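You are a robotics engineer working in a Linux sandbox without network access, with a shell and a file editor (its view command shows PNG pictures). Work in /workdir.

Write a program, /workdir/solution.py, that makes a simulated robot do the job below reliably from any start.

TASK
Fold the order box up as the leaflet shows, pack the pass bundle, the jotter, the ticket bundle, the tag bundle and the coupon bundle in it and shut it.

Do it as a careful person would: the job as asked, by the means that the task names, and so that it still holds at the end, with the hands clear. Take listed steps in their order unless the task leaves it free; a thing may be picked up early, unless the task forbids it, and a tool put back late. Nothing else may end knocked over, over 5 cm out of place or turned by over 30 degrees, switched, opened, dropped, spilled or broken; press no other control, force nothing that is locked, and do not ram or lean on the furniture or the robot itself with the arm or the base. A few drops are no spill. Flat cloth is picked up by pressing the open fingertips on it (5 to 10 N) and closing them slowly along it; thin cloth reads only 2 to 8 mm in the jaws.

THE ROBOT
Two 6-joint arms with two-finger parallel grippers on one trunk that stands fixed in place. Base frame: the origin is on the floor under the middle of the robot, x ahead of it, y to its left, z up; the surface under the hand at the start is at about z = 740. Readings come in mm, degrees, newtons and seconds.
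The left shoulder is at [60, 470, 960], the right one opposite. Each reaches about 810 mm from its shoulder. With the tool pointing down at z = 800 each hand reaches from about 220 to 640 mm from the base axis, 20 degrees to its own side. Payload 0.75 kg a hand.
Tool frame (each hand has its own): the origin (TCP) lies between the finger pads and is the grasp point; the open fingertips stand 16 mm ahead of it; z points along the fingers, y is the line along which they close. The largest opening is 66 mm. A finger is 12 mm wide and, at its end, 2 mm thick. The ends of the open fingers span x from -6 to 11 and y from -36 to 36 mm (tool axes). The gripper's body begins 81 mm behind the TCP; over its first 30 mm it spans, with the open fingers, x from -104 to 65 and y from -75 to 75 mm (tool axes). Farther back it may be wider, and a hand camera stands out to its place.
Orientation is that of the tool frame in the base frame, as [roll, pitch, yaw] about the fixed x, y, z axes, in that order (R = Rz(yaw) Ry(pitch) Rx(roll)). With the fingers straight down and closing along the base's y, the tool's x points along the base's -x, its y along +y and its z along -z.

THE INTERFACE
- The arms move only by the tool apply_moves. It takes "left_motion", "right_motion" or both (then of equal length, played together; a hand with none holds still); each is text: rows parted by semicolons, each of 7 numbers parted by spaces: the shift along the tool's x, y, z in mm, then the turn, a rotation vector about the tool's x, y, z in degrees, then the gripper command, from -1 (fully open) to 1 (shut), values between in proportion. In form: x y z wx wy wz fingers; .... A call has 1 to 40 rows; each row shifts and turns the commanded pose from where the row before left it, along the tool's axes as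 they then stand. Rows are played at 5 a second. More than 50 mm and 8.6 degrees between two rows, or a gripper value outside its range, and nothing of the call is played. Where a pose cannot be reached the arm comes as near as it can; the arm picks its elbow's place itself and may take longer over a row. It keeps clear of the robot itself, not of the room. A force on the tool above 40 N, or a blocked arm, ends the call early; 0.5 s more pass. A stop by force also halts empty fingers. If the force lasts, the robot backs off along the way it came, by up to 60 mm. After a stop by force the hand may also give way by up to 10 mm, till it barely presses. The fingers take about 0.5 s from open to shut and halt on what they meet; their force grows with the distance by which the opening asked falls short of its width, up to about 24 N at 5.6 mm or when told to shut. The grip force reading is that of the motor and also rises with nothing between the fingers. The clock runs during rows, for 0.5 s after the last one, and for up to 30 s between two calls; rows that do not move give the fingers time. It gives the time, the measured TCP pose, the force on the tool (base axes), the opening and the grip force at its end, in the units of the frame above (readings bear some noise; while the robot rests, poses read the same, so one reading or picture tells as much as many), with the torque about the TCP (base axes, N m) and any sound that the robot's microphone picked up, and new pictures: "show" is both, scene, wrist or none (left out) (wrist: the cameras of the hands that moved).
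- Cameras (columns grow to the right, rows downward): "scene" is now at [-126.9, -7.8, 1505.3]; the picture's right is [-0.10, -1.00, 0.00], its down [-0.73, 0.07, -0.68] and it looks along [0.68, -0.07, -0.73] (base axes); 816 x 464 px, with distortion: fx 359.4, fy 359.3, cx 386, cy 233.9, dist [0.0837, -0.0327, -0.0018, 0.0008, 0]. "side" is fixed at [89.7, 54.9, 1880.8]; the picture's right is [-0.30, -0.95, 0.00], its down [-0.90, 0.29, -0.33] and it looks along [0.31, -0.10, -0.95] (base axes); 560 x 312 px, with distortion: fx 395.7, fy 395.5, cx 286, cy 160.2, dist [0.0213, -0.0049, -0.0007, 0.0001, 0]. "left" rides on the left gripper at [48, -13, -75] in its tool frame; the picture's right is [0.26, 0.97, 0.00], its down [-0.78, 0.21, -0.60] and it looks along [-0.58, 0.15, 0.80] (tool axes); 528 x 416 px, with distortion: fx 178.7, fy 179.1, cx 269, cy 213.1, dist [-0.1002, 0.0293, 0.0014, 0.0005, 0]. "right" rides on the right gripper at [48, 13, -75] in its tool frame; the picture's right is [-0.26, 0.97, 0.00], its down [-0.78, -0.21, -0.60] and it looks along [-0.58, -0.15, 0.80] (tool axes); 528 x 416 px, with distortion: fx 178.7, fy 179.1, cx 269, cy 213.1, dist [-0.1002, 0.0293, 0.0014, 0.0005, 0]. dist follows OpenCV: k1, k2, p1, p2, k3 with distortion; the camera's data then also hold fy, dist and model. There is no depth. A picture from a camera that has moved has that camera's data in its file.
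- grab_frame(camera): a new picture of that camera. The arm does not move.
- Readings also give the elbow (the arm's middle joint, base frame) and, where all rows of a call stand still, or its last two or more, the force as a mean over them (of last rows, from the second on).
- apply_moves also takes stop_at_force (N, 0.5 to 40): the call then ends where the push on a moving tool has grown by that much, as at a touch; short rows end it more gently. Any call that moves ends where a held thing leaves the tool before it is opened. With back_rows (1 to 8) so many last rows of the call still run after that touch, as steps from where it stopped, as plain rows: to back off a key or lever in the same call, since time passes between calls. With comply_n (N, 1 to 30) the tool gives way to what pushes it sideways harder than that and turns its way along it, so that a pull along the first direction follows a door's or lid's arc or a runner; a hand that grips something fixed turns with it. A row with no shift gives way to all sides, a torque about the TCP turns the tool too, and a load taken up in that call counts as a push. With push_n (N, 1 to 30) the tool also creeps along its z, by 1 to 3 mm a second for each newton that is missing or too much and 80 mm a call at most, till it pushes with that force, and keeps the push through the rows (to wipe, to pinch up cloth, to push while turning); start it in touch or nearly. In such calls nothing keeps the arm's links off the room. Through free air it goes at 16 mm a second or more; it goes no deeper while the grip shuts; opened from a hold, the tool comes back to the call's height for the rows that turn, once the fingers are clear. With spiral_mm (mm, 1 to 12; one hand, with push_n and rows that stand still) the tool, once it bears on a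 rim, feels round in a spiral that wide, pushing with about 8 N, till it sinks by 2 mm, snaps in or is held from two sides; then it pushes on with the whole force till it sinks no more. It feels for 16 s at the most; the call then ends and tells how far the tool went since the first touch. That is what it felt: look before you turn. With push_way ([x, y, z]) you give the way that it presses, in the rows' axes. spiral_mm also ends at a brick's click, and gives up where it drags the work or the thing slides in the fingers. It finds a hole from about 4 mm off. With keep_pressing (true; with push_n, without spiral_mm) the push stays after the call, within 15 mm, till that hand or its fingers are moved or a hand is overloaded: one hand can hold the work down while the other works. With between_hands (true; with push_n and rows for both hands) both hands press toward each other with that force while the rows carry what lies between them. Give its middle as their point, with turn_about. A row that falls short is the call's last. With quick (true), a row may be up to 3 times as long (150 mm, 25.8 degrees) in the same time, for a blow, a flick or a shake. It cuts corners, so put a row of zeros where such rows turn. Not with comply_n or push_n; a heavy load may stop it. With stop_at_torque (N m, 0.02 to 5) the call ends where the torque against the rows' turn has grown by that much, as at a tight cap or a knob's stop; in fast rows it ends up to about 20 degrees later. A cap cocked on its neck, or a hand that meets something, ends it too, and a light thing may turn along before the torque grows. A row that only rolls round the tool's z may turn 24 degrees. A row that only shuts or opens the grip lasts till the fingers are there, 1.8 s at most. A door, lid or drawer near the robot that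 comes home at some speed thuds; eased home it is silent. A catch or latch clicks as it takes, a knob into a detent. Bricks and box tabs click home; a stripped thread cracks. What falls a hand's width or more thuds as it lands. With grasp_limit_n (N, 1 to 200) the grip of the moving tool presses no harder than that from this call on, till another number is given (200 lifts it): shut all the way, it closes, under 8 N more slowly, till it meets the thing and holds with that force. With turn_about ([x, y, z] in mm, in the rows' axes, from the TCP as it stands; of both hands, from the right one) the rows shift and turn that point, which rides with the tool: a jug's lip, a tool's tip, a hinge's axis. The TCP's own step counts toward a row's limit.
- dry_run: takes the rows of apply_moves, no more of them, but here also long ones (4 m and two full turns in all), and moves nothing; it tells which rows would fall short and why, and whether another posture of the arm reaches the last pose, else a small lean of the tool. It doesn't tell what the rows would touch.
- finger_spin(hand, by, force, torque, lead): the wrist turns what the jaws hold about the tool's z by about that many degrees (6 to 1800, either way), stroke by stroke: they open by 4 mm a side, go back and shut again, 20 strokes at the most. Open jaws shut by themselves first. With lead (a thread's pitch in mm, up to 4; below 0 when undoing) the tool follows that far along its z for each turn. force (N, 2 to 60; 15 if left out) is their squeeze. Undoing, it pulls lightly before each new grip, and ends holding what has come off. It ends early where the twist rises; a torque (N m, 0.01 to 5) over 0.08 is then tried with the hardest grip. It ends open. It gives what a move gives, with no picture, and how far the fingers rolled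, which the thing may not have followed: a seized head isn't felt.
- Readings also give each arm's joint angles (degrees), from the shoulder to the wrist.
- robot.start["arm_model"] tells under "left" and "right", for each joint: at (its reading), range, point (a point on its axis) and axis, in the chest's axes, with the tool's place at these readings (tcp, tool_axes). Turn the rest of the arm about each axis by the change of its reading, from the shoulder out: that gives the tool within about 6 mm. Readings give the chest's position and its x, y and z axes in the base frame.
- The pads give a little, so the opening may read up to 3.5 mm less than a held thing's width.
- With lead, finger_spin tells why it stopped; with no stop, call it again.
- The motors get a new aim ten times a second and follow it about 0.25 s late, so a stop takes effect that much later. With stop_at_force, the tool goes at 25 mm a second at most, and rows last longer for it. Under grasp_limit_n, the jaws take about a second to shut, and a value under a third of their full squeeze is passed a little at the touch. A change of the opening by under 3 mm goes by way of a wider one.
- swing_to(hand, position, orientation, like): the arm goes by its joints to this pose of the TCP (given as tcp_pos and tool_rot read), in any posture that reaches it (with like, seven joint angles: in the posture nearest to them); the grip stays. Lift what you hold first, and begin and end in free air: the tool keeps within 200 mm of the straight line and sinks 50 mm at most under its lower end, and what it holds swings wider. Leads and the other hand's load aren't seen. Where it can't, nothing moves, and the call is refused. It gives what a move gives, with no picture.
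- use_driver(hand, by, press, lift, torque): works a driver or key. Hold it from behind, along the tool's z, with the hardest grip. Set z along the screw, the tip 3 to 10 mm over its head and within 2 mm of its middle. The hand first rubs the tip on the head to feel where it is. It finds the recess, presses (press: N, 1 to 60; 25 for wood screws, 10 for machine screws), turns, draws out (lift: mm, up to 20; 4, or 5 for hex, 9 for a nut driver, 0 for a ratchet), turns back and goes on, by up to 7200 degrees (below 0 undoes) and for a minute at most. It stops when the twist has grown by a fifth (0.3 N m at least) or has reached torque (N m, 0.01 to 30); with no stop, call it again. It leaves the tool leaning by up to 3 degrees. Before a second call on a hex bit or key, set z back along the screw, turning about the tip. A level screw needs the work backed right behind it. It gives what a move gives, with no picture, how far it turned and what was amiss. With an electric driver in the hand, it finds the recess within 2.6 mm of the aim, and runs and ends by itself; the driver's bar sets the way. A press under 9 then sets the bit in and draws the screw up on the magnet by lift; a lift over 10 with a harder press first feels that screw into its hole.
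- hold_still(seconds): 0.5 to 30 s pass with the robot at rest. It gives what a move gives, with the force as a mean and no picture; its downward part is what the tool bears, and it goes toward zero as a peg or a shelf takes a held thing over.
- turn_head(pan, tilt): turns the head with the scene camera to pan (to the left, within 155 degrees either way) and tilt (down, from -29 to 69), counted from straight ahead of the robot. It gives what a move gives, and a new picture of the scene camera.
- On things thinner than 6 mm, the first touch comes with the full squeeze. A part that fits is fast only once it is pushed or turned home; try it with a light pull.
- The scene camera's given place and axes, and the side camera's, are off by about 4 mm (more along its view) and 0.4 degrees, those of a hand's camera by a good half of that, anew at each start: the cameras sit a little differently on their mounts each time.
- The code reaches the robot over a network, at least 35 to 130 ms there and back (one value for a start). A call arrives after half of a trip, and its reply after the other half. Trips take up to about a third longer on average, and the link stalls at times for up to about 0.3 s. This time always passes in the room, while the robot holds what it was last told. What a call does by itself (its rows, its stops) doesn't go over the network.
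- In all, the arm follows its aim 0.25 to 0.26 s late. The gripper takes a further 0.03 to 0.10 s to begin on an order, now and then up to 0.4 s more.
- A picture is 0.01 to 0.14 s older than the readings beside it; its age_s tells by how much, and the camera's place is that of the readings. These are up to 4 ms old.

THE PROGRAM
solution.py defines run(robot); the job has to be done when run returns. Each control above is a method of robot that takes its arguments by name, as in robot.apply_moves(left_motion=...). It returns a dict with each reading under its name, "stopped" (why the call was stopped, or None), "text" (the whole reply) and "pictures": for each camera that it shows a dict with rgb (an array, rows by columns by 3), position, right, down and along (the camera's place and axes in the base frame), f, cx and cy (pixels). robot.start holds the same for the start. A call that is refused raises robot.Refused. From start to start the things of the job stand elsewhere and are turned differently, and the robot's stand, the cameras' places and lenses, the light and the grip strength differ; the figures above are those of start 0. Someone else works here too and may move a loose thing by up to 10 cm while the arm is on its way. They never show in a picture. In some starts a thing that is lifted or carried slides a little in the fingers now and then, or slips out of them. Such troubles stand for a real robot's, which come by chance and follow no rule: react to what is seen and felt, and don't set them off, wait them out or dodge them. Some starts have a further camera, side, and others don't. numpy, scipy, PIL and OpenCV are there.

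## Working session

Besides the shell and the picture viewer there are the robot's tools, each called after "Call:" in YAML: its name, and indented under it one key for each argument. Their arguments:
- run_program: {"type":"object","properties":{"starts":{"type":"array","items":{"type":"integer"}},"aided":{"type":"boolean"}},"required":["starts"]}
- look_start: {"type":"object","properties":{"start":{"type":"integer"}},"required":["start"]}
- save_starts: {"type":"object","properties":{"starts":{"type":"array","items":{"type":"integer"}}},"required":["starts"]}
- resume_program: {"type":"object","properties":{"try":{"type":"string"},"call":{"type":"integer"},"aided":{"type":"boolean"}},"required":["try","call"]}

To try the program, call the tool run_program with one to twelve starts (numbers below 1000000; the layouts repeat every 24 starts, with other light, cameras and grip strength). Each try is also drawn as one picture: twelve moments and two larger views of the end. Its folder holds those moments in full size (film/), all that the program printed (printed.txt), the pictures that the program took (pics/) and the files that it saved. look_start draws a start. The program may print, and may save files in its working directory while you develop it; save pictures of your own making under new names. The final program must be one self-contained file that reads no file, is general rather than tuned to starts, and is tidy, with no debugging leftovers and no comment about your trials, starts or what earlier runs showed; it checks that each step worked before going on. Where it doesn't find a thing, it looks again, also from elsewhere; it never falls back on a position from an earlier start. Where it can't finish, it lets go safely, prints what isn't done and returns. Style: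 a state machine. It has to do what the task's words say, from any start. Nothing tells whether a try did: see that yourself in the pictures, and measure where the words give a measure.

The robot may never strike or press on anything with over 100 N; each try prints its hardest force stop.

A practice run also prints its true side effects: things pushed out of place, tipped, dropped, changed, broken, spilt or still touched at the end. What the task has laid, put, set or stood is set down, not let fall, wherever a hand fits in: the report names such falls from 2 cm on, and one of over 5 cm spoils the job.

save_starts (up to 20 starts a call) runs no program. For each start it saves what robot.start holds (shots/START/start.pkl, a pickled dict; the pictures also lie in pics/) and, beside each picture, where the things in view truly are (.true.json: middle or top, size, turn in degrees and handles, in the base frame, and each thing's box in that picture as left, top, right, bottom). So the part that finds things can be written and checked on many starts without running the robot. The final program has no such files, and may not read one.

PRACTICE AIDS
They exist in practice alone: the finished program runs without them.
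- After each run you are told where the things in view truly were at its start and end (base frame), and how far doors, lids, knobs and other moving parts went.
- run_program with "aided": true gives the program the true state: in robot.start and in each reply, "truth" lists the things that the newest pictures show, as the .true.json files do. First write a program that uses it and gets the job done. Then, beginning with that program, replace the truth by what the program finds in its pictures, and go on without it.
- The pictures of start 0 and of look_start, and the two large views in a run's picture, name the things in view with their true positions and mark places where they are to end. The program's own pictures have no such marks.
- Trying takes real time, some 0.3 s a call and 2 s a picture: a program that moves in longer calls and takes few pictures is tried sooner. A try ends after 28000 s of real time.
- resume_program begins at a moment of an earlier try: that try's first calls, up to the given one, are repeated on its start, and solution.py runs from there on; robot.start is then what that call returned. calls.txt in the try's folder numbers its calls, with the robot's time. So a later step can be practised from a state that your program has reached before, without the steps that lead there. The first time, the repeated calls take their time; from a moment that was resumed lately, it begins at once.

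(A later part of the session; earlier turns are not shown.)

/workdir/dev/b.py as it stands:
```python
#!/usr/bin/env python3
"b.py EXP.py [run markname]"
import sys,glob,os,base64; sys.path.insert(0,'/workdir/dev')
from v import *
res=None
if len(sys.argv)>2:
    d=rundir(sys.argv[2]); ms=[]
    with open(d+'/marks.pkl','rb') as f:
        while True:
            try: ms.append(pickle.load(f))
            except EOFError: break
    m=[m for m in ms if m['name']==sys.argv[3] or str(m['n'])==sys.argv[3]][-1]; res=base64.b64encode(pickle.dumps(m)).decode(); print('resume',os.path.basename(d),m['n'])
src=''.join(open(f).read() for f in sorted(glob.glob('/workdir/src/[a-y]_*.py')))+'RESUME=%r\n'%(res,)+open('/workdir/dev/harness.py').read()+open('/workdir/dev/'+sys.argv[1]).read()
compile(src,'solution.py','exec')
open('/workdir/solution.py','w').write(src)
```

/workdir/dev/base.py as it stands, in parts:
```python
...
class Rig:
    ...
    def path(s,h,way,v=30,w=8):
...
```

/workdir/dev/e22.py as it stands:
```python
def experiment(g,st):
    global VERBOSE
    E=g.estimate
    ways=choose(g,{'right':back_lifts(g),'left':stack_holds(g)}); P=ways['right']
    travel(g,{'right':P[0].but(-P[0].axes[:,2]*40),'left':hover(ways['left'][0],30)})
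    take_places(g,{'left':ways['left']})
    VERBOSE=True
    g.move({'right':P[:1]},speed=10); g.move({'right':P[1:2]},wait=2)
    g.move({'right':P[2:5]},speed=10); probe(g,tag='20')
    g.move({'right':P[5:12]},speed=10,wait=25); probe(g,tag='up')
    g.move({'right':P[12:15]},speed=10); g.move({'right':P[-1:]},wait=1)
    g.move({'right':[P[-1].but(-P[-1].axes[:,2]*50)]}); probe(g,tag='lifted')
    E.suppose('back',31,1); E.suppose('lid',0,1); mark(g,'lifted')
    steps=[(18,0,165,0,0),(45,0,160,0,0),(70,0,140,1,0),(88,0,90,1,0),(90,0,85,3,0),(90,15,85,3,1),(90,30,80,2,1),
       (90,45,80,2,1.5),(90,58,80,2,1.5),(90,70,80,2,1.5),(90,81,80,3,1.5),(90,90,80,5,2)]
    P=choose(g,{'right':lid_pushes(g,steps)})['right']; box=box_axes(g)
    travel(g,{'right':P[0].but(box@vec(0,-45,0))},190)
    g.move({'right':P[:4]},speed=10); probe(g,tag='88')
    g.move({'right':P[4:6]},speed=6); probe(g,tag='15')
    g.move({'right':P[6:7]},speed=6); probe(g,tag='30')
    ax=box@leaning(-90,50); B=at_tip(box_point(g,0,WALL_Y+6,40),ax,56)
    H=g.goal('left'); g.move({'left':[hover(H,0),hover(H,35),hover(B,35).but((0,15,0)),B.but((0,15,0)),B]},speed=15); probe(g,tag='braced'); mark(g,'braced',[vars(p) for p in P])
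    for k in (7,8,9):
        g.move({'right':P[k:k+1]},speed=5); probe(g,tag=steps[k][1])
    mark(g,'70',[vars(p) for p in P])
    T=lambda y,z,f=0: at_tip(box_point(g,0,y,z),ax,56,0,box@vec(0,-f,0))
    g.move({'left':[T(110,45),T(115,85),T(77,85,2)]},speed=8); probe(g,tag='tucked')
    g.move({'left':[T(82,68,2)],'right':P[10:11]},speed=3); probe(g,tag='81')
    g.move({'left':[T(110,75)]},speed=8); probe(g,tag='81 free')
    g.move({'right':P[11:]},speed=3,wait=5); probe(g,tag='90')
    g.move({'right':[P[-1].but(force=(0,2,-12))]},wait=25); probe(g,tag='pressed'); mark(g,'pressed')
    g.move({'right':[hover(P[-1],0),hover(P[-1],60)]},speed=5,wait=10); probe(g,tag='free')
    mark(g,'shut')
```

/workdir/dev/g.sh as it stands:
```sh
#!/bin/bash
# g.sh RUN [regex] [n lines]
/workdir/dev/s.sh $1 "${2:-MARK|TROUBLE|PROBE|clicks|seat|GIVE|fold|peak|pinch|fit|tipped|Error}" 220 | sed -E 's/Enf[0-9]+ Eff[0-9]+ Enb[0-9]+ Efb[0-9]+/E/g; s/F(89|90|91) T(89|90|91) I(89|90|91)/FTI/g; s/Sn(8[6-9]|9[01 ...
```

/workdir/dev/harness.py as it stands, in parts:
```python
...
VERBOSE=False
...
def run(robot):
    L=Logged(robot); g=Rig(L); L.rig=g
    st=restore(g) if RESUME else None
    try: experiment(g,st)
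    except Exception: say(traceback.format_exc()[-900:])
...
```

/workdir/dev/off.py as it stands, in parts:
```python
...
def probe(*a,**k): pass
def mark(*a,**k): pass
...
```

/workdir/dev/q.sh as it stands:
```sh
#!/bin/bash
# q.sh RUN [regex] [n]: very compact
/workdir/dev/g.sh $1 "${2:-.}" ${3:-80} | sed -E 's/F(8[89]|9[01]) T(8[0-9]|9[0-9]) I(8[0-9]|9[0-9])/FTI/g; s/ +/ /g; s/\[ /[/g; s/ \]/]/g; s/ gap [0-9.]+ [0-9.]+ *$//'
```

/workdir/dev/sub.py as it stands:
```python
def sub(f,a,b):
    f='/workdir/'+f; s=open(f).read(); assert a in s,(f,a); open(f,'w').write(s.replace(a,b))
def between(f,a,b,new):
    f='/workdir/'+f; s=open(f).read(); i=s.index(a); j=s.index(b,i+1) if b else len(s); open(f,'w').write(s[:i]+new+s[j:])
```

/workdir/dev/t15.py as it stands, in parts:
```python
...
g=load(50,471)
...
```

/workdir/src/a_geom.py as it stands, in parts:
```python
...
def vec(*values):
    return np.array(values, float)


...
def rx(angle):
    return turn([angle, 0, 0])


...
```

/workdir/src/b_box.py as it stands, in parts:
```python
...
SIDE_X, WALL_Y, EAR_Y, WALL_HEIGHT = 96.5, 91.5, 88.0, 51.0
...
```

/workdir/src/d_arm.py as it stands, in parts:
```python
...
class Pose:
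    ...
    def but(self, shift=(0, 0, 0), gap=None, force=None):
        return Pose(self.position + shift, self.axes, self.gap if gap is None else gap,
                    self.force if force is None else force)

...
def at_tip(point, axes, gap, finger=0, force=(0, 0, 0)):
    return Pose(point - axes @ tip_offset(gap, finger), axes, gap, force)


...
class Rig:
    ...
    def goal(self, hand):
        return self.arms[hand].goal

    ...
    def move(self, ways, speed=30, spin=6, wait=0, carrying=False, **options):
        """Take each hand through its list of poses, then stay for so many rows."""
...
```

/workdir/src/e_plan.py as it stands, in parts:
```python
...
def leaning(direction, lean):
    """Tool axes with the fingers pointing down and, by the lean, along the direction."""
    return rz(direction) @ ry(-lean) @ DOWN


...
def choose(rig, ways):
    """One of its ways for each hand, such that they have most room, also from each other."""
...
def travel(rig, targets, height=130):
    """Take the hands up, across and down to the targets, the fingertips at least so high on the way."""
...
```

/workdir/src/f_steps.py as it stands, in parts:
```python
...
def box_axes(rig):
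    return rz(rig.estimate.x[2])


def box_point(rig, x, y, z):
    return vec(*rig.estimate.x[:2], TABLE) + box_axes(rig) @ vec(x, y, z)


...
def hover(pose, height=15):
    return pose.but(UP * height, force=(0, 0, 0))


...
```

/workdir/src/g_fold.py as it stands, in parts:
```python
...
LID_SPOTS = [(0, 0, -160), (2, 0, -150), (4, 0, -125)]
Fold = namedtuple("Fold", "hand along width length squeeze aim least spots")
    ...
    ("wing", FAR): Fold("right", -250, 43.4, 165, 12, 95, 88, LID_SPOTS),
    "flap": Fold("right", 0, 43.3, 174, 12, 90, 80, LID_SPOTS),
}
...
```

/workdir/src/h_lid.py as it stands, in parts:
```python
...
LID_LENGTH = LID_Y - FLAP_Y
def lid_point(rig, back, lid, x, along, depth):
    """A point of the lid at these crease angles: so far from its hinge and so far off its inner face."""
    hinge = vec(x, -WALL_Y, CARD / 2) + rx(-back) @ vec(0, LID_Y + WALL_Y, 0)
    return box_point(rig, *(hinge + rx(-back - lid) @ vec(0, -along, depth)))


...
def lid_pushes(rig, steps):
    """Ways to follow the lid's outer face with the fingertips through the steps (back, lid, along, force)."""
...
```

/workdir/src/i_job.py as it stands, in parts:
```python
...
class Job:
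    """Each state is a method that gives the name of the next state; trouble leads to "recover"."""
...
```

Call:
resume_program:
  try: "050_start3"
  call: 471
  aided: true

```text
start 3: the program ran to its end; ended at 911 s after 74 calls; force stops 0; side effects: none; picture: runs/053_start3/film.png
truly, at the start (base frame, mm): order box middle [467.0, 58.0, 741.0], turned 172.0 degrees; pass bundle middle [311.0, 389.0, 748.0], turned 57.0 degrees; order box inside top [467.0, 56.0, 743.0], turned 172.0 degrees; jotter middle [520.0, 360.0, 748.0], turned 168.0 degrees; ticket bundle middle [379.0, -480.0, 748.0], turned -46.0 degrees; tag bundle middle [557.0, -350.0, 748.0], turned -171.0 degrees; coupon bundle middle [546.0, -469.0, 748.0], turned -33.0 degrees; order box right side middle [346.0, 74.0, 741.0], turned to 0.0 degrees (shut 90.0, open 0.0); order box right front ear middle [362.0, 191.0, 741.0], turned to -0.0 degrees (shut 90.0, open 0.0); order box right back ear middle [330.0, -41.0, 741.0], turned to 0.0 degrees (shut 90.0, open 0.0); order box right lid wing middle [325.0, -158.0, 741.0], turned to 0.0 degrees (shut 90.0, open 0.0); order box lid middle [436.0, -170.0, 741.0], turned to 0.0 degrees (shut 90.0, open 0.0); order box front wall middle [483.0, 174.0, 741.0], turned to -0.0 degrees (shut 90.0, open 0.0); order box lid flap middle [421.0, -276.0, 741.0], turned to 0.0 degrees (shut 90.0, open 0.0); order box back wall middle [451.0, -59.0, 741.0], turned to -0.0 degrees (shut 90.0, open 0.0); order box wall top middle [487.0, 202.0, 741.0], turned to -0.0 degrees (shut 90.0, open 0.0)
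truly, at the end (base frame, mm): order box middle [422.0, 44.0, 741.0], turned -178.0 degrees; pass bundle middle [464.0, 66.0, 751.0], turned 91.0 degrees; order box inside top [422.0, 43.0, 743.0], turned -178.0 degrees; jotter middle [465.0, 73.0, 767.0], turned 92.0 degrees; ticket bundle middle [377.0, 52.0, 751.0], turned 92.0 degrees; tag bundle middle [381.0, 57.0, 767.0], turned -85.0 degrees; coupon bundle middle [422.0, -19.0, 751.0], turned 3.0 degrees; order box lid middle [423.0, 17.0, 842.0], turned to 62.2 degrees (shut 90.0, open 0.0); order box wall top middle [418.0, 133.0, 793.0], turned to 83.5 degrees (shut 90.0, open 0.0); order box front wall middle [418.0, 136.0, 767.0], turned to 89.5 degrees (shut 90.0, open 0.0); order box inner wall middle [419.0, 129.0, 768.0], turned to 95.7 degrees (shut 90.0, open 0.0); order box lid flap middle [420.0, 100.0, 874.0], turned to 88.9 degrees (shut 90.0, open 0.0); order box left lid wing middle [513.0, 35.0, 828.0], turned to 94.8 degrees (shut 90.0, open 0.0); order box right lid wing middle [330.0, 28.0, 827.0], turned to 89.3 degrees (shut 90.0, open 0.0); order box back wall middle [426.0, -51.0, 767.0], turned to 82.7 degrees (shut 90.0, open 0.0); order box left side middle [519.0, 48.0, 767.0], turned to 89.5 degrees (shut 90.0, open 0.0)
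truly, parts that move: order box right side turns from 90 (shut) to 0 (open) degrees: 0 at the start, 0 to 89.5 on the way, 89.5 at the end; order box right front ear turns from 90 (shut) to 0 (open) degrees: -0 at the start, -0 to -0 on the way, -0 at the end; order box right back ear turns from 90 (shut) to 0 (open) degrees: 0 at the start, 0 to 90 on the way, 89.6 at the end; order box right lid wing turns from 90 (shut) to 0 (open) degrees: 0 at the start, 0 to 92.1 on the way, 89.3 at the end; order box lid turns from 90 (shut) to 0 (open) degrees: 0 at the start, 0 to 92.8 on the way, 62.2 at the end; order box front wall turns from 90 (shut) to 0 (open) degrees: -0 at the start, -0 to 89.5 on the way, 89.5 at the end; order box lid flap turns from 90 (shut) to 0 (open) degrees: 0 at the start, 0 to 112.9 on the way, 88.9 at the end; order box back wall turns from 90 (shut) to 0 (open) degrees: -0 at the start, -0 to 90.5 on the way, 82.7 at the end
```

```bash
cd /workdir; dev/q.sh 053
```

```text
#### /workdir/runs/053_start3
 choose [19.3 21. 98.1]
 confirm 0.99 [0.2 0.7 0.1]
476 t838 r tip [-91.7 -248.1 20.6] err [-1.4 -0.1 -2.4] 0.1 F [-3.7 -0.9 2.8]
477 t839 r tip [-90.6 -247.8 20.5] err [-0.3 0.1 -2.6] 0.2 F [-2.2 -3.6 5.3]
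478 t841 r tip [-91.1 -239.1 55.7] err [-0.8 -0.7 -4.] 0.3 F [0.8 3.4 -7.4]
 PROBE 20 481 || (422 45 2) FTI B11 L3 P89 SS Wn90 Efb80
482 t850 r tip [-91.3 -146.7 145.7] err [-0.9 -0.3 -4.2] 0.2 F [-3.1 -5.6 -5.2]
483 t852 r tip [-91.2 -146.5 145.7] err [-0.9 -0.1 -4.2] 0.2 F [-4.6 -4.1 -5.5]
 PROBE up 486 || (422 44 2) FTI B48 L21 P89 SS Wn90 Efb86
487 t855 r tip [-91. -213.1 98.5] err [-0.7 1.7 -2.] 0.3 F [5.3 6.5 -2.2]
488 t856 r tip [-91.7 -215.5 97.3] err [-1.4 -0.7 -3.2] 0.2 F [2.7 3.9 -2.6]
489 t858 r tip [-90.5 -215.6 147.9] err [-0.2 1.3 -2.6] 0.4 F [0.4 0.3 -3.5]
 PROBE lifted 492 || (422 44 2) FTI B17 L11 P89 SS Wn89 Efb85
== MARK lifted call 492 t 857.5 (417 45 2.2) F90 T72 I94 B31 P90 SS Wn97 Wf98 E || (422 44 2) FTI B17 L11 P89 SS Wn89 Efb85
 choose {'right': 20}
493 t865 r tip [0.9 -344.2 61.1] err [0.9 -0.5 -2.] 0.1 F [-3.5 -0.5 2.8]
494 t872 r tip [-0.7 -101. 142.4] err [-0.7 0.9 0.1] 0.5 F [-3.6 -4.7 2.7]
 PROBE 88 497 || (422 44 2) FTI B57 L46 P88 Sf89 Wn89 Wf95 Efb87
498 t875 r tip [-4.7 -68.3 135.4] err [-4.7 6.5 -0.8] 0.5 F [-2.6 -4. 1.7]
 PROBE 15 501 || (422 44 2) FTI B71 L45 P88 Sf89 Wn89 Wf95
502 t876 r tip [-4.3 -51.7 125.4] err [-4.2 4.5 0.6] 0.9 F [-3.9 -5.8 3.2]
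 PROBE 30 505 || (422 44 2) FTI B78 L47 P89 Sf89 Wn89 Wf95
506 t881 l tip [-3.5 97.1 39.4] err [-3.5 -0.4 -0.6] 0.3 F [-3.1 3.5 3.2]
 PROBE braced 509 || (422 44 2) FTI B79 L47 P89 Wn89 Wf95 Enb89
== MARK braced call 509 t 880.9 (417 45 2.2) F90 T72 I94 B31 P90 SS Wn97 Wf98 E || (422 44 2) FTI B79 L47 P89 Wn89 Wf95 Enb89
510 t883 r tip [-5.1 -31.5 113.8] err [-5. 7.2 0.7] 1.0 F [-5.2 -4.1 2.6]
 PROBE 45 513 || (422 44 2) FTI B90 L46 P89 Wn89 Wf95 Enb90
514 t885 r tip [-5.6 -20.6 99.7] err [-5.6 5.9 -0.] 0.7 F [-4.4 -4.9 2.3]
 PROBE 58 517 || (422 44 2) FTI B90 L57 P89 Wn89 Wf95 Enb90
518 t887 r tip [-5.6 -12.9 84.3] err [-5.6 5.3 -0.9] 0.8 F [-4.6 -5.7 1.5]
 PROBE 70 521 || (422 44 2) FTI B90 L69 P89 Wn89 Wf95 Enb90
== MARK 70 call 521 t 886.9 (417 45 2.2) F90 T72 I94 B31 P90 SS Wn97 Wf98 E || (422 44 2) FTI B90 L69 P89 Wn89 Wf95 Enb90
522 t891 l tip [-3.2 74.8 83.4] err [-3.1 -2.2 -1.6] 0.4 F [-5.5 4.6 1.3]
 PROBE tucked 525 || (422 44 2) FTI B90 L69 P112 Sn89 Wn89 Wf95
526 t893 l tip [-0.1 81. 66.2] err [-0.2 -1. -1.9] 0.3 F [0.2 1.1 1.9]
526 t893 r tip [-5.3 -8.8 68.5] err [-5.2 4.5 -2.1] 0.6 F [-5.8 -6.6 2.9]
 PROBE 81 529 || (422 44 2) FTI B90 L82 P112 Sn89 Wn89 Wf95
530 t895 l tip [-0.7 108.3 74.2] err [-0.7 -1.7 -0.9] 0.2 F [4.2 -2.7 -4.2]
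 PROBE 81 free 533 || (422 44 2) FTI B89 L82 P94 Sn89 Wn89 Wf95
534 t898 r tip [-5.5 -7.6 54.5] err [-5.5 4. -3.6] 0.5 F [-2.3 -3.8 3.]
 PROBE 90 537 || (422 44 2) FTI B90 L91 P89 Sn89 Wn89 Wf95
538 t904 r tip [-5.9 -8.3 52.8] err [-5.8 3.2 -5.3] 0.5 F [5.1 4.3 10.4]
 PROBE pressed 541 || (422 44 2) FTI B89 L93 P88 Sn90 Wn89 Enb90
== MARK pressed call 541 t 904.3 (417 45 2.2) F90 T72 I94 B31 P90 SS Wn97 Wf98 E || (422 44 2) FTI B89 L93 P88 Sn90 Wn89 Enb90
542 t910 r tip [0.9 -11.3 114.5] err [0.9 0.2 -3.6] 0.2 F [1.7 2. -3.9]
 PROBE free 545 || (422 44 2) FTI B83 L62 P89 Sf90 Wn89 Wf95
== MARK shut call 545 t 910.5 (417 45 2.2) F90 T72 I94 B31 P90 SS Wn97 Wf98 E || (422 44 2) FTI B83 L62 P89 Sf90 Wn89 Wf95
```

```bash
cd /workdir; python3 - <<'EOF'
import sys; sys.path.insert(0,'dev')
from sub import *
sub('src/g_fold.py','Fold("right", 0, 43.3, 174, 12, 90, 80, LID_SPOTS)','Fold("right", 0, 43.3, 174, 12, 55, 42, LID_SPOTS)')
s=open('dev/e22.py').read()
s=s.replace("    E=g.estimate\n","""    E=g.estimate
    job=Job(g); job.stages=job.stages[-1:]; job.calibrated=True; job.finish=lambda: 'end'; job.run('decide')
""",1)
i=s.index("    T=lambda"); j=s.index("    g.move({'left':[T(110,75)]}")
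s=s[:i]+"""    T=lambda y,z,f=0: at_tip(box_point(g,0,y,z),ax,56,0,box@vec(0,-f,0))
    def F(lid,flap,r,f):
        A=box@rx(-90-lid-flap)
        return at_tip(lid_point(g,90,lid,0,LID_LENGTH,0)+A@vec(0,-r,-4),ax,56,0,A@vec(0,0,f))
    g.move({'left':[T(125,45),T(135,110),F(70,35,33,0)]},speed=10); probe(g,tag='ready')
    g.move({'left':[F(70,55,33,0),F(70,75,33,2),F(70,90,33,4),F(70,104,33,5)]},speed=4); probe(g,tag='tucked')
    g.move({'left':[F(81,98,17,5)],'right':P[10:11]},speed=3); probe(g,tag='81')
"""+s[j:]
s=s.replace("VERBOSE=True\n","pass\n").replace("    for k in (7,8,9):","    VERBOSE=True\n    for k in (7,8,9):")
s=s.replace("    mark(g,'shut')","    g.robot.hold_still(seconds=20); probe(g,tag='later'); mark(g,'shut')")
open('dev/e23.py','w').write(s)
EOF
python3 dev/b.py e23.py 50 "fold in the far wing"
```

```text
resume 050_start3 446
```

Call:
resume_program:
  try: "050_start3"
  call: 446
  aided: true

```text
start 3: the program ran to its end; ended at 934 s after 107 calls; force stops 0; side effects: order box lid is still touched; picture: runs/054_start3/film.png
truly, at the start (base frame, mm): order box middle [467.0, 58.0, 741.0], turned 172.0 degrees; pass bundle middle [311.0, 389.0, 748.0], turned 57.0 degrees; order box inside top [467.0, 56.0, 743.0], turned 172.0 degrees; jotter middle [520.0, 360.0, 748.0], turned 168.0 degrees; ticket bundle middle [379.0, -480.0, 748.0], turned -46.0 degrees; tag bundle middle [557.0, -350.0, 748.0], turned -171.0 degrees; coupon bundle middle [546.0, -469.0, 748.0], turned -33.0 degrees; order box right side middle [346.0, 74.0, 741.0], turned to 0.0 degrees (shut 90.0, open 0.0); order box right front ear middle [362.0, 191.0, 741.0], turned to -0.0 degrees (shut 90.0, open 0.0); order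 box right back ear middle [330.0, -41.0, 741.0], turned to 0.0 degrees (shut 90.0, open 0.0); order box right lid wing middle [325.0, -158.0, 741.0], turned to 0.0 degrees (shut 90.0, open 0.0); order box lid middle [436.0, -170.0, 741.0], turned to 0.0 degrees (shut 90.0, open 0.0); order box front wall middle [483.0, 174.0, 741.0], turned to -0.0 degrees (shut 90.0, open 0.0); order box lid flap middle [421.0, -276.0, 741.0], turned to 0.0 degrees (shut 90.0, open 0.0); order box back wall middle [451.0, -59.0, 741.0], turned to -0.0 degrees (shut 90.0, open 0.0); order box wall top middle [487.0, 202.0, 741.0], turned to -0.0 degrees (shut 90.0, open 0.0)
truly, at the end (base frame, mm): order box middle [426.0, 36.0, 741.0], turned -178.0 degrees; pass bundle middle [469.0, 59.0, 751.0], turned 90.0 degrees; order box inside top [426.0, 35.0, 743.0], turned -178.0 degrees; jotter middle [469.0, 66.0, 767.0], turned 91.0 degrees; ticket bundle middle [381.0, 44.0, 751.0], turned 92.0 degrees; tag bundle middle [385.0, 49.0, 767.0], turned -85.0 degrees; coupon bundle middle [425.0, -27.0, 751.0], turned 3.0 degrees; order box lid middle [427.0, 8.0, 843.0], turned to 61.4 degrees (shut 90.0, open 0.0); order box wall top middle [423.0, 125.0, 793.0], turned to 83.3 degrees (shut 90.0, open 0.0); order box front wall middle [422.0, 128.0, 767.0], turned to 89.5 degrees (shut 90.0, open 0.0); order box lid flap middle [424.0, 93.0, 908.0], turned to -5.8 degrees (shut 90.0, open 0.0); order box inner wall middle [423.0, 121.0, 768.0], turned to 95.9 degrees (shut 90.0, open 0.0); order box right lid wing middle [334.0, 19.0, 829.0], turned to 89.4 degrees (shut 90.0, open 0.0); order box left lid wing middle [517.0, 26.0, 829.0], turned to 94.7 degrees (shut 90.0, open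 0.0); order box back wall middle [430.0, -59.0, 767.0], turned to 82.5 degrees (shut 90.0, open 0.0); order box right side middle [329.0, 33.0, 767.0], turned to 89.2 degrees (shut 90.0, open 0.0)
truly, parts that move: order box right side turns from 90 (shut) to 0 (open) degrees: 0 at the start, 0 to 90.6 on the way, 89.2 at the end; order box right front ear turns from 90 (shut) to 0 (open) degrees: -0 at the start, -0 to 90 on the way, 89.6 at the end; order box right back ear turns from 90 (shut) to 0 (open) degrees: 0 at the start, 0 to 90 on the way, 89.3 at the end; order box right lid wing turns from 90 (shut) to 0 (open) degrees: 0 at the start, 0 to 164.3 on the way, 89.4 at the end; order box lid turns from 90 (shut) to 0 (open) degrees: 0 at the start, -0.2 to 90.6 on the way, 61.4 at the end; order box front wall turns from 90 (shut) to 0 (open) degrees: -0 at the start, -0 to 90.5 on the way, 89.5 at the end; order box lid flap turns from 90 (shut) to 0 (open) degrees: 0 at the start, -41.4 to 108.9 on the way, -5.8 at the end; order box back wall turns from 90 (shut) to 0 (open) degrees: -0 at the start, -0.1 to 90.5 on the way, 82.5 at the end
```

```bash
cd /workdir; dev/q.sh 054
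```

```text
#### /workdir/runs/054_start3
 choose {'right': 20}
 confirm 0.99 [0.3 0. 0.1]
 pinch flap [-1.5 -0.2 0.6]
 pinched [-1.5 0.2 0.7] 50.2 10.8
 tipped 43.5 7.6
 PROBE tipped 452 || (422 39 2) FTI P43 Sn90 Wn92 Wf95 Enf90
 fit [92.2] (419 42 2.0) F90 T72 I94 P16 SS Wn97 Wf98 E || (423 41 2) FTI P17 SS Wn92 Wf95 Enf90 Eff90 Enb78
 choose [2.6 20. 37.8]
 confirm 0.99 [0.3 0.1 0.1]
 fold flap 98 short [0. -6.5 0.6]
 fold flap 98 short [1.9 -2. 1.4]
 fold flap 98 short [2.3 -0.9 0.8]
 at peak [0.9 -1.7 -1.7] [-3.9, -3.5, -0.8]
 PROBE peak 465 || (422 42 2) P99 SS Wn92 Wf95 Enb78 Efb80
 fit [92.2 91.1 91.3] (418 43 2.1) F90 T72 I94 P55 SS Wn97 Wf98 E || (422 42 2) FTI P55 SS Wn92 Wf95 Enb78 Efb80
== MARK fold in the lid's flap call 471 t 824.4 (418 43 2.1) F90 T72 I94 P55 SS Wn97 Wf98 E || (422 42 2) FTI P55 SS Wn92 Wf95 Enb78 Efb80
 choose [19.3 21. 98.1]
 confirm 0.99 [0.3 0.4 0.]
 PROBE 20 481 || (422 42 2) FTI B11 L3 P55 SS Wn90 Efb80
 PROBE up 486 || (423 42 2) FTI B48 L21 P55 SS Wn90 Efb86
 PROBE lifted 492 || (422 42 2) FTI B16 L10 P55 SS Wn89 Efb85
== MARK lifted call 492 t 855.8 (418 43 2.1) F90 T72 I94 B31 P55 SS Wn97 Wf98 E || (422 42 2) FTI B16 L10 P55 SS Wn89 Efb85
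 choose {'right': 20}
 PROBE 88 497 || (422 42 2) FTI B59 L43 P54 Sf89 Wn89 Wf95 Efb87
 PROBE 15 501 || (422 42 2) FTI B74 L41 P51 Sf89 Wn89 Wf95
 PROBE 30 505 || (422 42 2) FTI B83 L39 P-4 Sf89 Wn89 Wf95
 PROBE braced 509 || (423 42 2) FTI B89 L33 P7 Wn89 Wf95 Enb90
== MARK braced call 509 t 879.1 (418 43 2.1) F90 T72 I94 B31 P55 SS Wn97 Wf98 E || (423 42 2) FTI B89 L33 P7 Wn89 Wf95 Enb90
510 t881 r tip [-4.5 -34.5 112.1] err [-4.5 4.3 -0.9] 0.5 F [-5.2 -5. 2.1]
 PROBE 45 513 || (423 42 2) FTI B90 L44 P7 Wn89 Wf95 Enb90
514 t883 r tip [-4.4 -22.7 98.] err [-4.4 3.8 -1.7] 0.5 F [-5.5 -6.2 1.9]
 PROBE 58 517 || (423 42 2) FTI B90 L57 P7 Wn89 Wf95 Enb90
518 t885 r tip [-4.3 -14.7 83.2] err [-4.3 3.5 -2.] 0.6 F [-4.6 -5.9 2.2]
 PROBE 70 521 || (423 42 2) FTI B90 L69 P7 Wn89 Wf95 Enb90
== MARK 70 call 521 t 885.0 (418 43 2.1) F90 T72 I94 B31 P55 SS Wn97 Wf98 E || (423 42 2) FTI B90 L69 P7 Wn89 Wf95 Enb90
522 t889 l tip [-0.3 106.9 103.8] err [-0.3 2.8 -3.2] 0.4 F [-5. 6.8 2.2]
 PROBE ready 525 || (423 42 2) FTI B88 L72 P7 Wn89 Wf95 Enb90
526 t892 l tip [5.1 90.4 70.9] err [4.8 11.6 -8.3] 1.5 F [-3.2 13.2 -2.4]
 PROBE tucked 529 || (427 39 2) FTI B86 L72 P59 Wn89 Wf95 Enb89
530 t895 l tip [5.1 93.5 55.4] err [4.9 9.5 -7.2] 1.4 F [4. 8.3 -3.5]
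530 t895 r tip [0.3 -11.5 80.9] err [0.2 1.6 10.3] 1.1 F [-11.1 -16.4 17.]
 PROBE 81 533 || (427 40 2) FTI B90 L72 P65 Sn89 Wn89 Wf95
534 t897 l tip [1. 111. 73.6] err [0.9 1. -1.4] 0.4 F [5.2 -1.4 -4.5]
 PROBE 81 free 537 || (426 40 2) FTI B88 L82 Sn89 Wn89 Wf95
538 t900 r tip [-1. -7.5 59.7] err [-1.1 3.8 1.5] 0.8 F [0.2 -2. 7.1]
 PROBE 90 541 || (426 40 2) FTI B90 L87 P-35 Sn89 Wn89 Wf95
542 t906 r tip [-2.3 -9.2 55.8] err [-2.3 2.3 -2.3] 0.2 F [6.2 2.2 12.]
 PROBE pressed 545 || (425 39 2) FTI B89 L91 P-41 Sn89 Wn89 Wf95
== MARK pressed call 545 t 906.4 (418 43 2.1) F90 T72 I94 B31 P55 SS Wn97 Wf98 E || (425 39 2) FTI B89 L91 P-41 Sn89 Wn89 Wf95
546 t912 r tip [1. -12.5 114.4] err [0.9 -1. -3.7] 0.4 F [1.1 2.3 -2.8]
 PROBE free 549 || (426 36 2) FTI B83 L63 P-6 Sn89 Wn89 Wf95
 PROBE later 553 || (426 36 2) FTI B82 L61 P-6 Sn89 Wn89 Wf95
== MARK shut call 553 t 912.4 (418 43 2.1) F90 T72 I94 B31 P55 SS Wn97 Wf98 E || (426 36 2) FTI B82 L61 P-6 Sn89 Wn89 Wf95
```

```bash
cd /workdir; cat > dev/e24.py <<'EOF'
def experiment(g,st):
    global VERBOSE
    E=g.estimate
    steps=[(18,0,165,0,0),(45,0,160,0,0),(70,0,140,1,0),(88,0,90,1,0),(90,0,85,3,0),(90,15,85,3,1),(90,30,80,2,1),
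       (90,45,80,2,1.5),(90,58,80,2,1.5),(90,70,80,2,1.5),(90,81,80,3,1.5),(90,90,80,5,2)]
    P=choose(g,{'right':lid_pushes(g,steps)})['right']; box=box_axes(g)
    travel(g,{'right':P[0].but(box@vec(0,-45,0))},190)
    g.move({'right':P[:4]},speed=10); probe(g,tag='88')
    ax=box@leaning(-90,50); B=at_tip(box_point(g,0,WALL_Y+6,40),ax,56)
    H=g.goal('left'); g.move({'left':[hover(H,0),hover(H,35),hover(B,35).but((0,15,0)),B.but((0,15,0)),B]},speed=15); probe(g,tag='braced')
    g.move({'right':P[4:7]},speed=6); probe(g,tag='30')
    for k in (7,8,9):
        g.move({'right':P[k:k+1]},speed=5); probe(g,tag=steps[k][1])
    mark(g,'70',[vars(p) for p in P]); VERBOSE=True
    T=lambda y,z,f=0: at_tip(box_point(g,0,y,z),ax,56,0,box@vec(0,-f,0))
    def F(lid,flap,r,f):
        A=box@rx(-90-lid-flap)
        return at_tip(lid_point(g,90,lid,0,LID_LENGTH,0)+A@vec(0,-r,-4),ax,56,0,A@vec(0,0,f))
    g.move({'left':[T(125,45),T(135,110),F(70,35,33,0)]},speed=10); probe(g,tag='ready')
    g.move({'left':[F(70,55,33,0),F(70,75,33,2),F(70,90,33,4),F(70,104,33,5)]},speed=4); probe(g,tag='tucked')
    g.move({'left':[F(81,98,17,5)],'right':P[10:11]},speed=3); probe(g,tag='81')
    g.move({'left':[T(110,75)]},speed=8); probe(g,tag='81 free')
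    g.move({'right':P[11:]},speed=3,wait=5); probe(g,tag='90')
    g.move({'right':[P[-1].but(force=(0,2,-12))]},wait=25); probe(g,tag='pressed'); mark(g,'pressed')
    g.move({'right':[hover(P[-1],0),hover(P[-1],100)]},speed=5,wait=10); probe(g,tag='free')
    g.robot.hold_still(seconds=20); probe(g,tag='later'); mark(g,'shut')
EOF
python3 dev/b.py e24.py 54 lifted
```

```text
resume 054_start3 492
```

Call:
resume_program:
  try: "054_start3"
  call: 492
  aided: true

```text
start 3: the program ran to its end; ended at 935 s after 57 calls; force stops 0; side effects: none; picture: runs/055_start3/film.png
truly, at the start (base frame, mm): order box middle [467.0, 58.0, 741.0], turned 172.0 degrees; pass bundle middle [311.0, 389.0, 748.0], turned 57.0 degrees; order box inside top [467.0, 56.0, 743.0], turned 172.0 degrees; jotter middle [520.0, 360.0, 748.0], turned 168.0 degrees; ticket bundle middle [379.0, -480.0, 748.0], turned -46.0 degrees; tag bundle middle [557.0, -350.0, 748.0], turned -171.0 degrees; coupon bundle middle [546.0, -469.0, 748.0], turned -33.0 degrees; order box right side middle [346.0, 74.0, 741.0], turned to 0.0 degrees (shut 90.0, open 0.0); order box right front ear middle [362.0, 191.0, 741.0], turned to -0.0 degrees (shut 90.0, open 0.0); order box right back ear middle [330.0, -41.0, 741.0], turned to 0.0 degrees (shut 90.0, open 0.0); order box right lid wing middle [325.0, -158.0, 741.0], turned to 0.0 degrees (shut 90.0, open 0.0); order box lid middle [436.0, -170.0, 741.0], turned to 0.0 degrees (shut 90.0, open 0.0); order box front wall middle [483.0, 174.0, 741.0], turned to -0.0 degrees (shut 90.0, open 0.0); order box lid flap middle [421.0, -276.0, 741.0], turned to 0.0 degrees (shut 90.0, open 0.0); order box back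 wall middle [451.0, -59.0, 741.0], turned to -0.0 degrees (shut 90.0, open 0.0); order box wall top middle [487.0, 202.0, 741.0], turned to -0.0 degrees (shut 90.0, open 0.0)
truly, at the end (base frame, mm): order box middle [422.0, 42.0, 741.0], turned -178.0 degrees; pass bundle middle [465.0, 64.0, 751.0], turned 91.0 degrees; order box inside top [422.0, 40.0, 743.0], turned -178.0 degrees; jotter middle [465.0, 71.0, 767.0], turned 91.0 degrees; ticket bundle middle [378.0, 50.0, 751.0], turned 92.0 degrees; tag bundle middle [381.0, 55.0, 767.0], turned -85.0 degrees; coupon bundle middle [422.0, -21.0, 751.0], turned 3.0 degrees; order box wall top middle [418.0, 130.0, 793.0], turned to 83.2 degrees (shut 90.0, open 0.0); order box front wall middle [418.0, 134.0, 767.0], turned to 89.5 degrees (shut 90.0, open 0.0); order box inner wall middle [419.0, 127.0, 768.0], turned to 95.9 degrees (shut 90.0, open 0.0); order box lid flap middle [419.0, 122.0, 765.0], turned to 85.4 degrees (shut 90.0, open 0.0); order box lid middle [422.0, 35.0, 789.0], turned to 94.4 degrees (shut 90.0, open 0.0); order box right side middle [326.0, 38.0, 767.0], turned to 89.6 degrees (shut 90.0, open 0.0); order box right lid wing middle [330.0, 34.0, 769.0], turned to 89.4 degrees (shut 90.0, open 0.0); order box left lid wing middle [513.0, 41.0, 769.0], turned to 94.8 degrees (shut 90.0, open 0.0); order box back wall middle [426.0, -51.0, 767.0], turned to 87.8 degrees (shut 90.0, open 0.0)
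truly, parts that move: order box right side turns from 90 (shut) to 0 (open) degrees: 0 at the start, 0 to 89.6 on the way, 89.6 at the end; order box right front ear turns from 90 (shut) to 0 (open) degrees: -0 at the start, -0 to -0 on the way, -0 at the end; order box right back ear turns from 90 (shut) to 0 (open) degrees: 0 at the start, 0 to 90 on the way, 89.5 at the end; order box right lid wing turns from 90 (shut) to 0 (open) degrees: 0 at the start, 0 to 92.2 on the way, 89.4 at the end; order box lid turns from 90 (shut) to 0 (open) degrees: 0 at the start, -0.1 to 94.4 on the way, 94.4 at the end; order box front wall turns from 90 (shut) to 0 (open) degrees: -0 at the start, -0 to 89.5 on the way, 89.5 at the end; order box lid flap turns from 90 (shut) to 0 (open) degrees: 0 at the start, 0 to 108.9 on the way, 85.4 at the end; order box back wall turns from 90 (shut) to 0 (open) degrees: -0 at the start, -0 to 90.5 on the way, 87.8 at the end
```

```bash
cd /workdir; dev/q.sh 055
```

```text
#### /workdir/runs/055_start3
 choose {'right': 20}
 PROBE 88 497 || (422 42 2) FTI B59 L43 P54 Sf89 Wn89 Wf95 Efb87
 PROBE braced 501 || (422 42 2) FTI B60 L43 P54 Wn89 Wf95 Enb87
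 PROBE 30 505 || (422 42 2) FTI B82 L42 P54 Wn89 Wf95 Enb89
 PROBE 45 509 || (422 42 2) FTI B90 L45 P54 Wn89 Wf95 Enb90
 PROBE 58 513 || (422 42 2) FTI B90 L57 P54 Wn89 Wf95 Enb90
 PROBE 70 517 || (422 42 2) FTI B90 L69 P54 Sn89 Wn89 Wf95
== MARK 70 call 517 t 884.0 (418 43 2.1) F90 T72 I94 B31 P55 SS Wn97 Wf98 E || (422 42 2) FTI B90 L69 P54 Sn89 Wn89 Wf95
518 t888 l tip [-2.4 105.1 106.5] err [-2.3 1. -0.6] 0.5 F [-3.5 2.7 2.3]
 PROBE ready 521 || (422 42 2) FTI B90 L69 P54 Sn89 Wn89 Wf95
522 t891 l tip [-1.9 78.6 78.3] err [-1.9 0. -1.1] 0.4 F [-2.7 5.1 1.5]
 PROBE tucked 525 || (422 42 2) FTI B88 L72 P102 Sn89 Wn89 Wf95
526 t894 l tip [-4.1 82.2 60.1] err [-4. -1.6 -2.6] 0.4 F [0. 3.4 0.9]
526 t894 r tip [-5.8 -7.3 72.5] err [-5.8 6. 1.9] 0.8 F [-6.6 -8.1 6.5]
 PROBE 81 529 || (422 42 2) FTI B90 L78 P102 Sn89 Wn89 Wf95
530 t896 l tip [-1.2 110.4 74.1] err [-1.2 0.4 -0.9] 0.3 F [4. -3.1 -4.5]
 PROBE 81 free 533 || (422 42 2) FTI B88 L82 P94 Sn89 Wn89 Wf95
534 t899 r tip [-6.2 -6.5 55.6] err [-6.1 4.9 -2.5] 0.9 F [-1. -2.7 3.9]
 PROBE 90 537 || (423 42 2) FTI B88 L92 P88 Sn89 Wn89 Wf95
538 t905 r tip [-7.3 -8.1 52.7] err [-7.2 3.5 -5.4] 0.9 F [1.2 -0.2 9.6]
 PROBE pressed 541 || (422 42 2) FTI B88 L94 P85 Sn90 Wn89 Enb90
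== MARK pressed call 541 t 905.4 (418 43 2.1) F90 T72 I94 B31 P55 SS Wn97 Wf98 E || (422 42 2) FTI B88 L94 P85 Sn90 Wn89 Enb90
542 t913 r tip [0.2 -11.6 154.2] err [0.1 -0.1 -3.9] 0.5 F [2.1 1.5 -2.9]
 PROBE free 545 || (422 42 2) FTI B88 L94 P85 Sn90 Wn89 Wf95
 PROBE later 549 || (422 42 2) FTI B88 L94 P85 Sn90 Wn89 Wf95
== MARK shut call 549 t 913.1 (418 43 2.1) F90 T72 I94 B31 P55 SS Wn97 Wf98 E || (422 42 2) FTI B88 L94 P85 Sn90 Wn89 Wf95
```

```bash
cd /workdir; python3 dev/m.py 55 519s 523s 547s 520l 524l 548l crop=260,150,500,340 size=480,380
```

```text
(no output)
```

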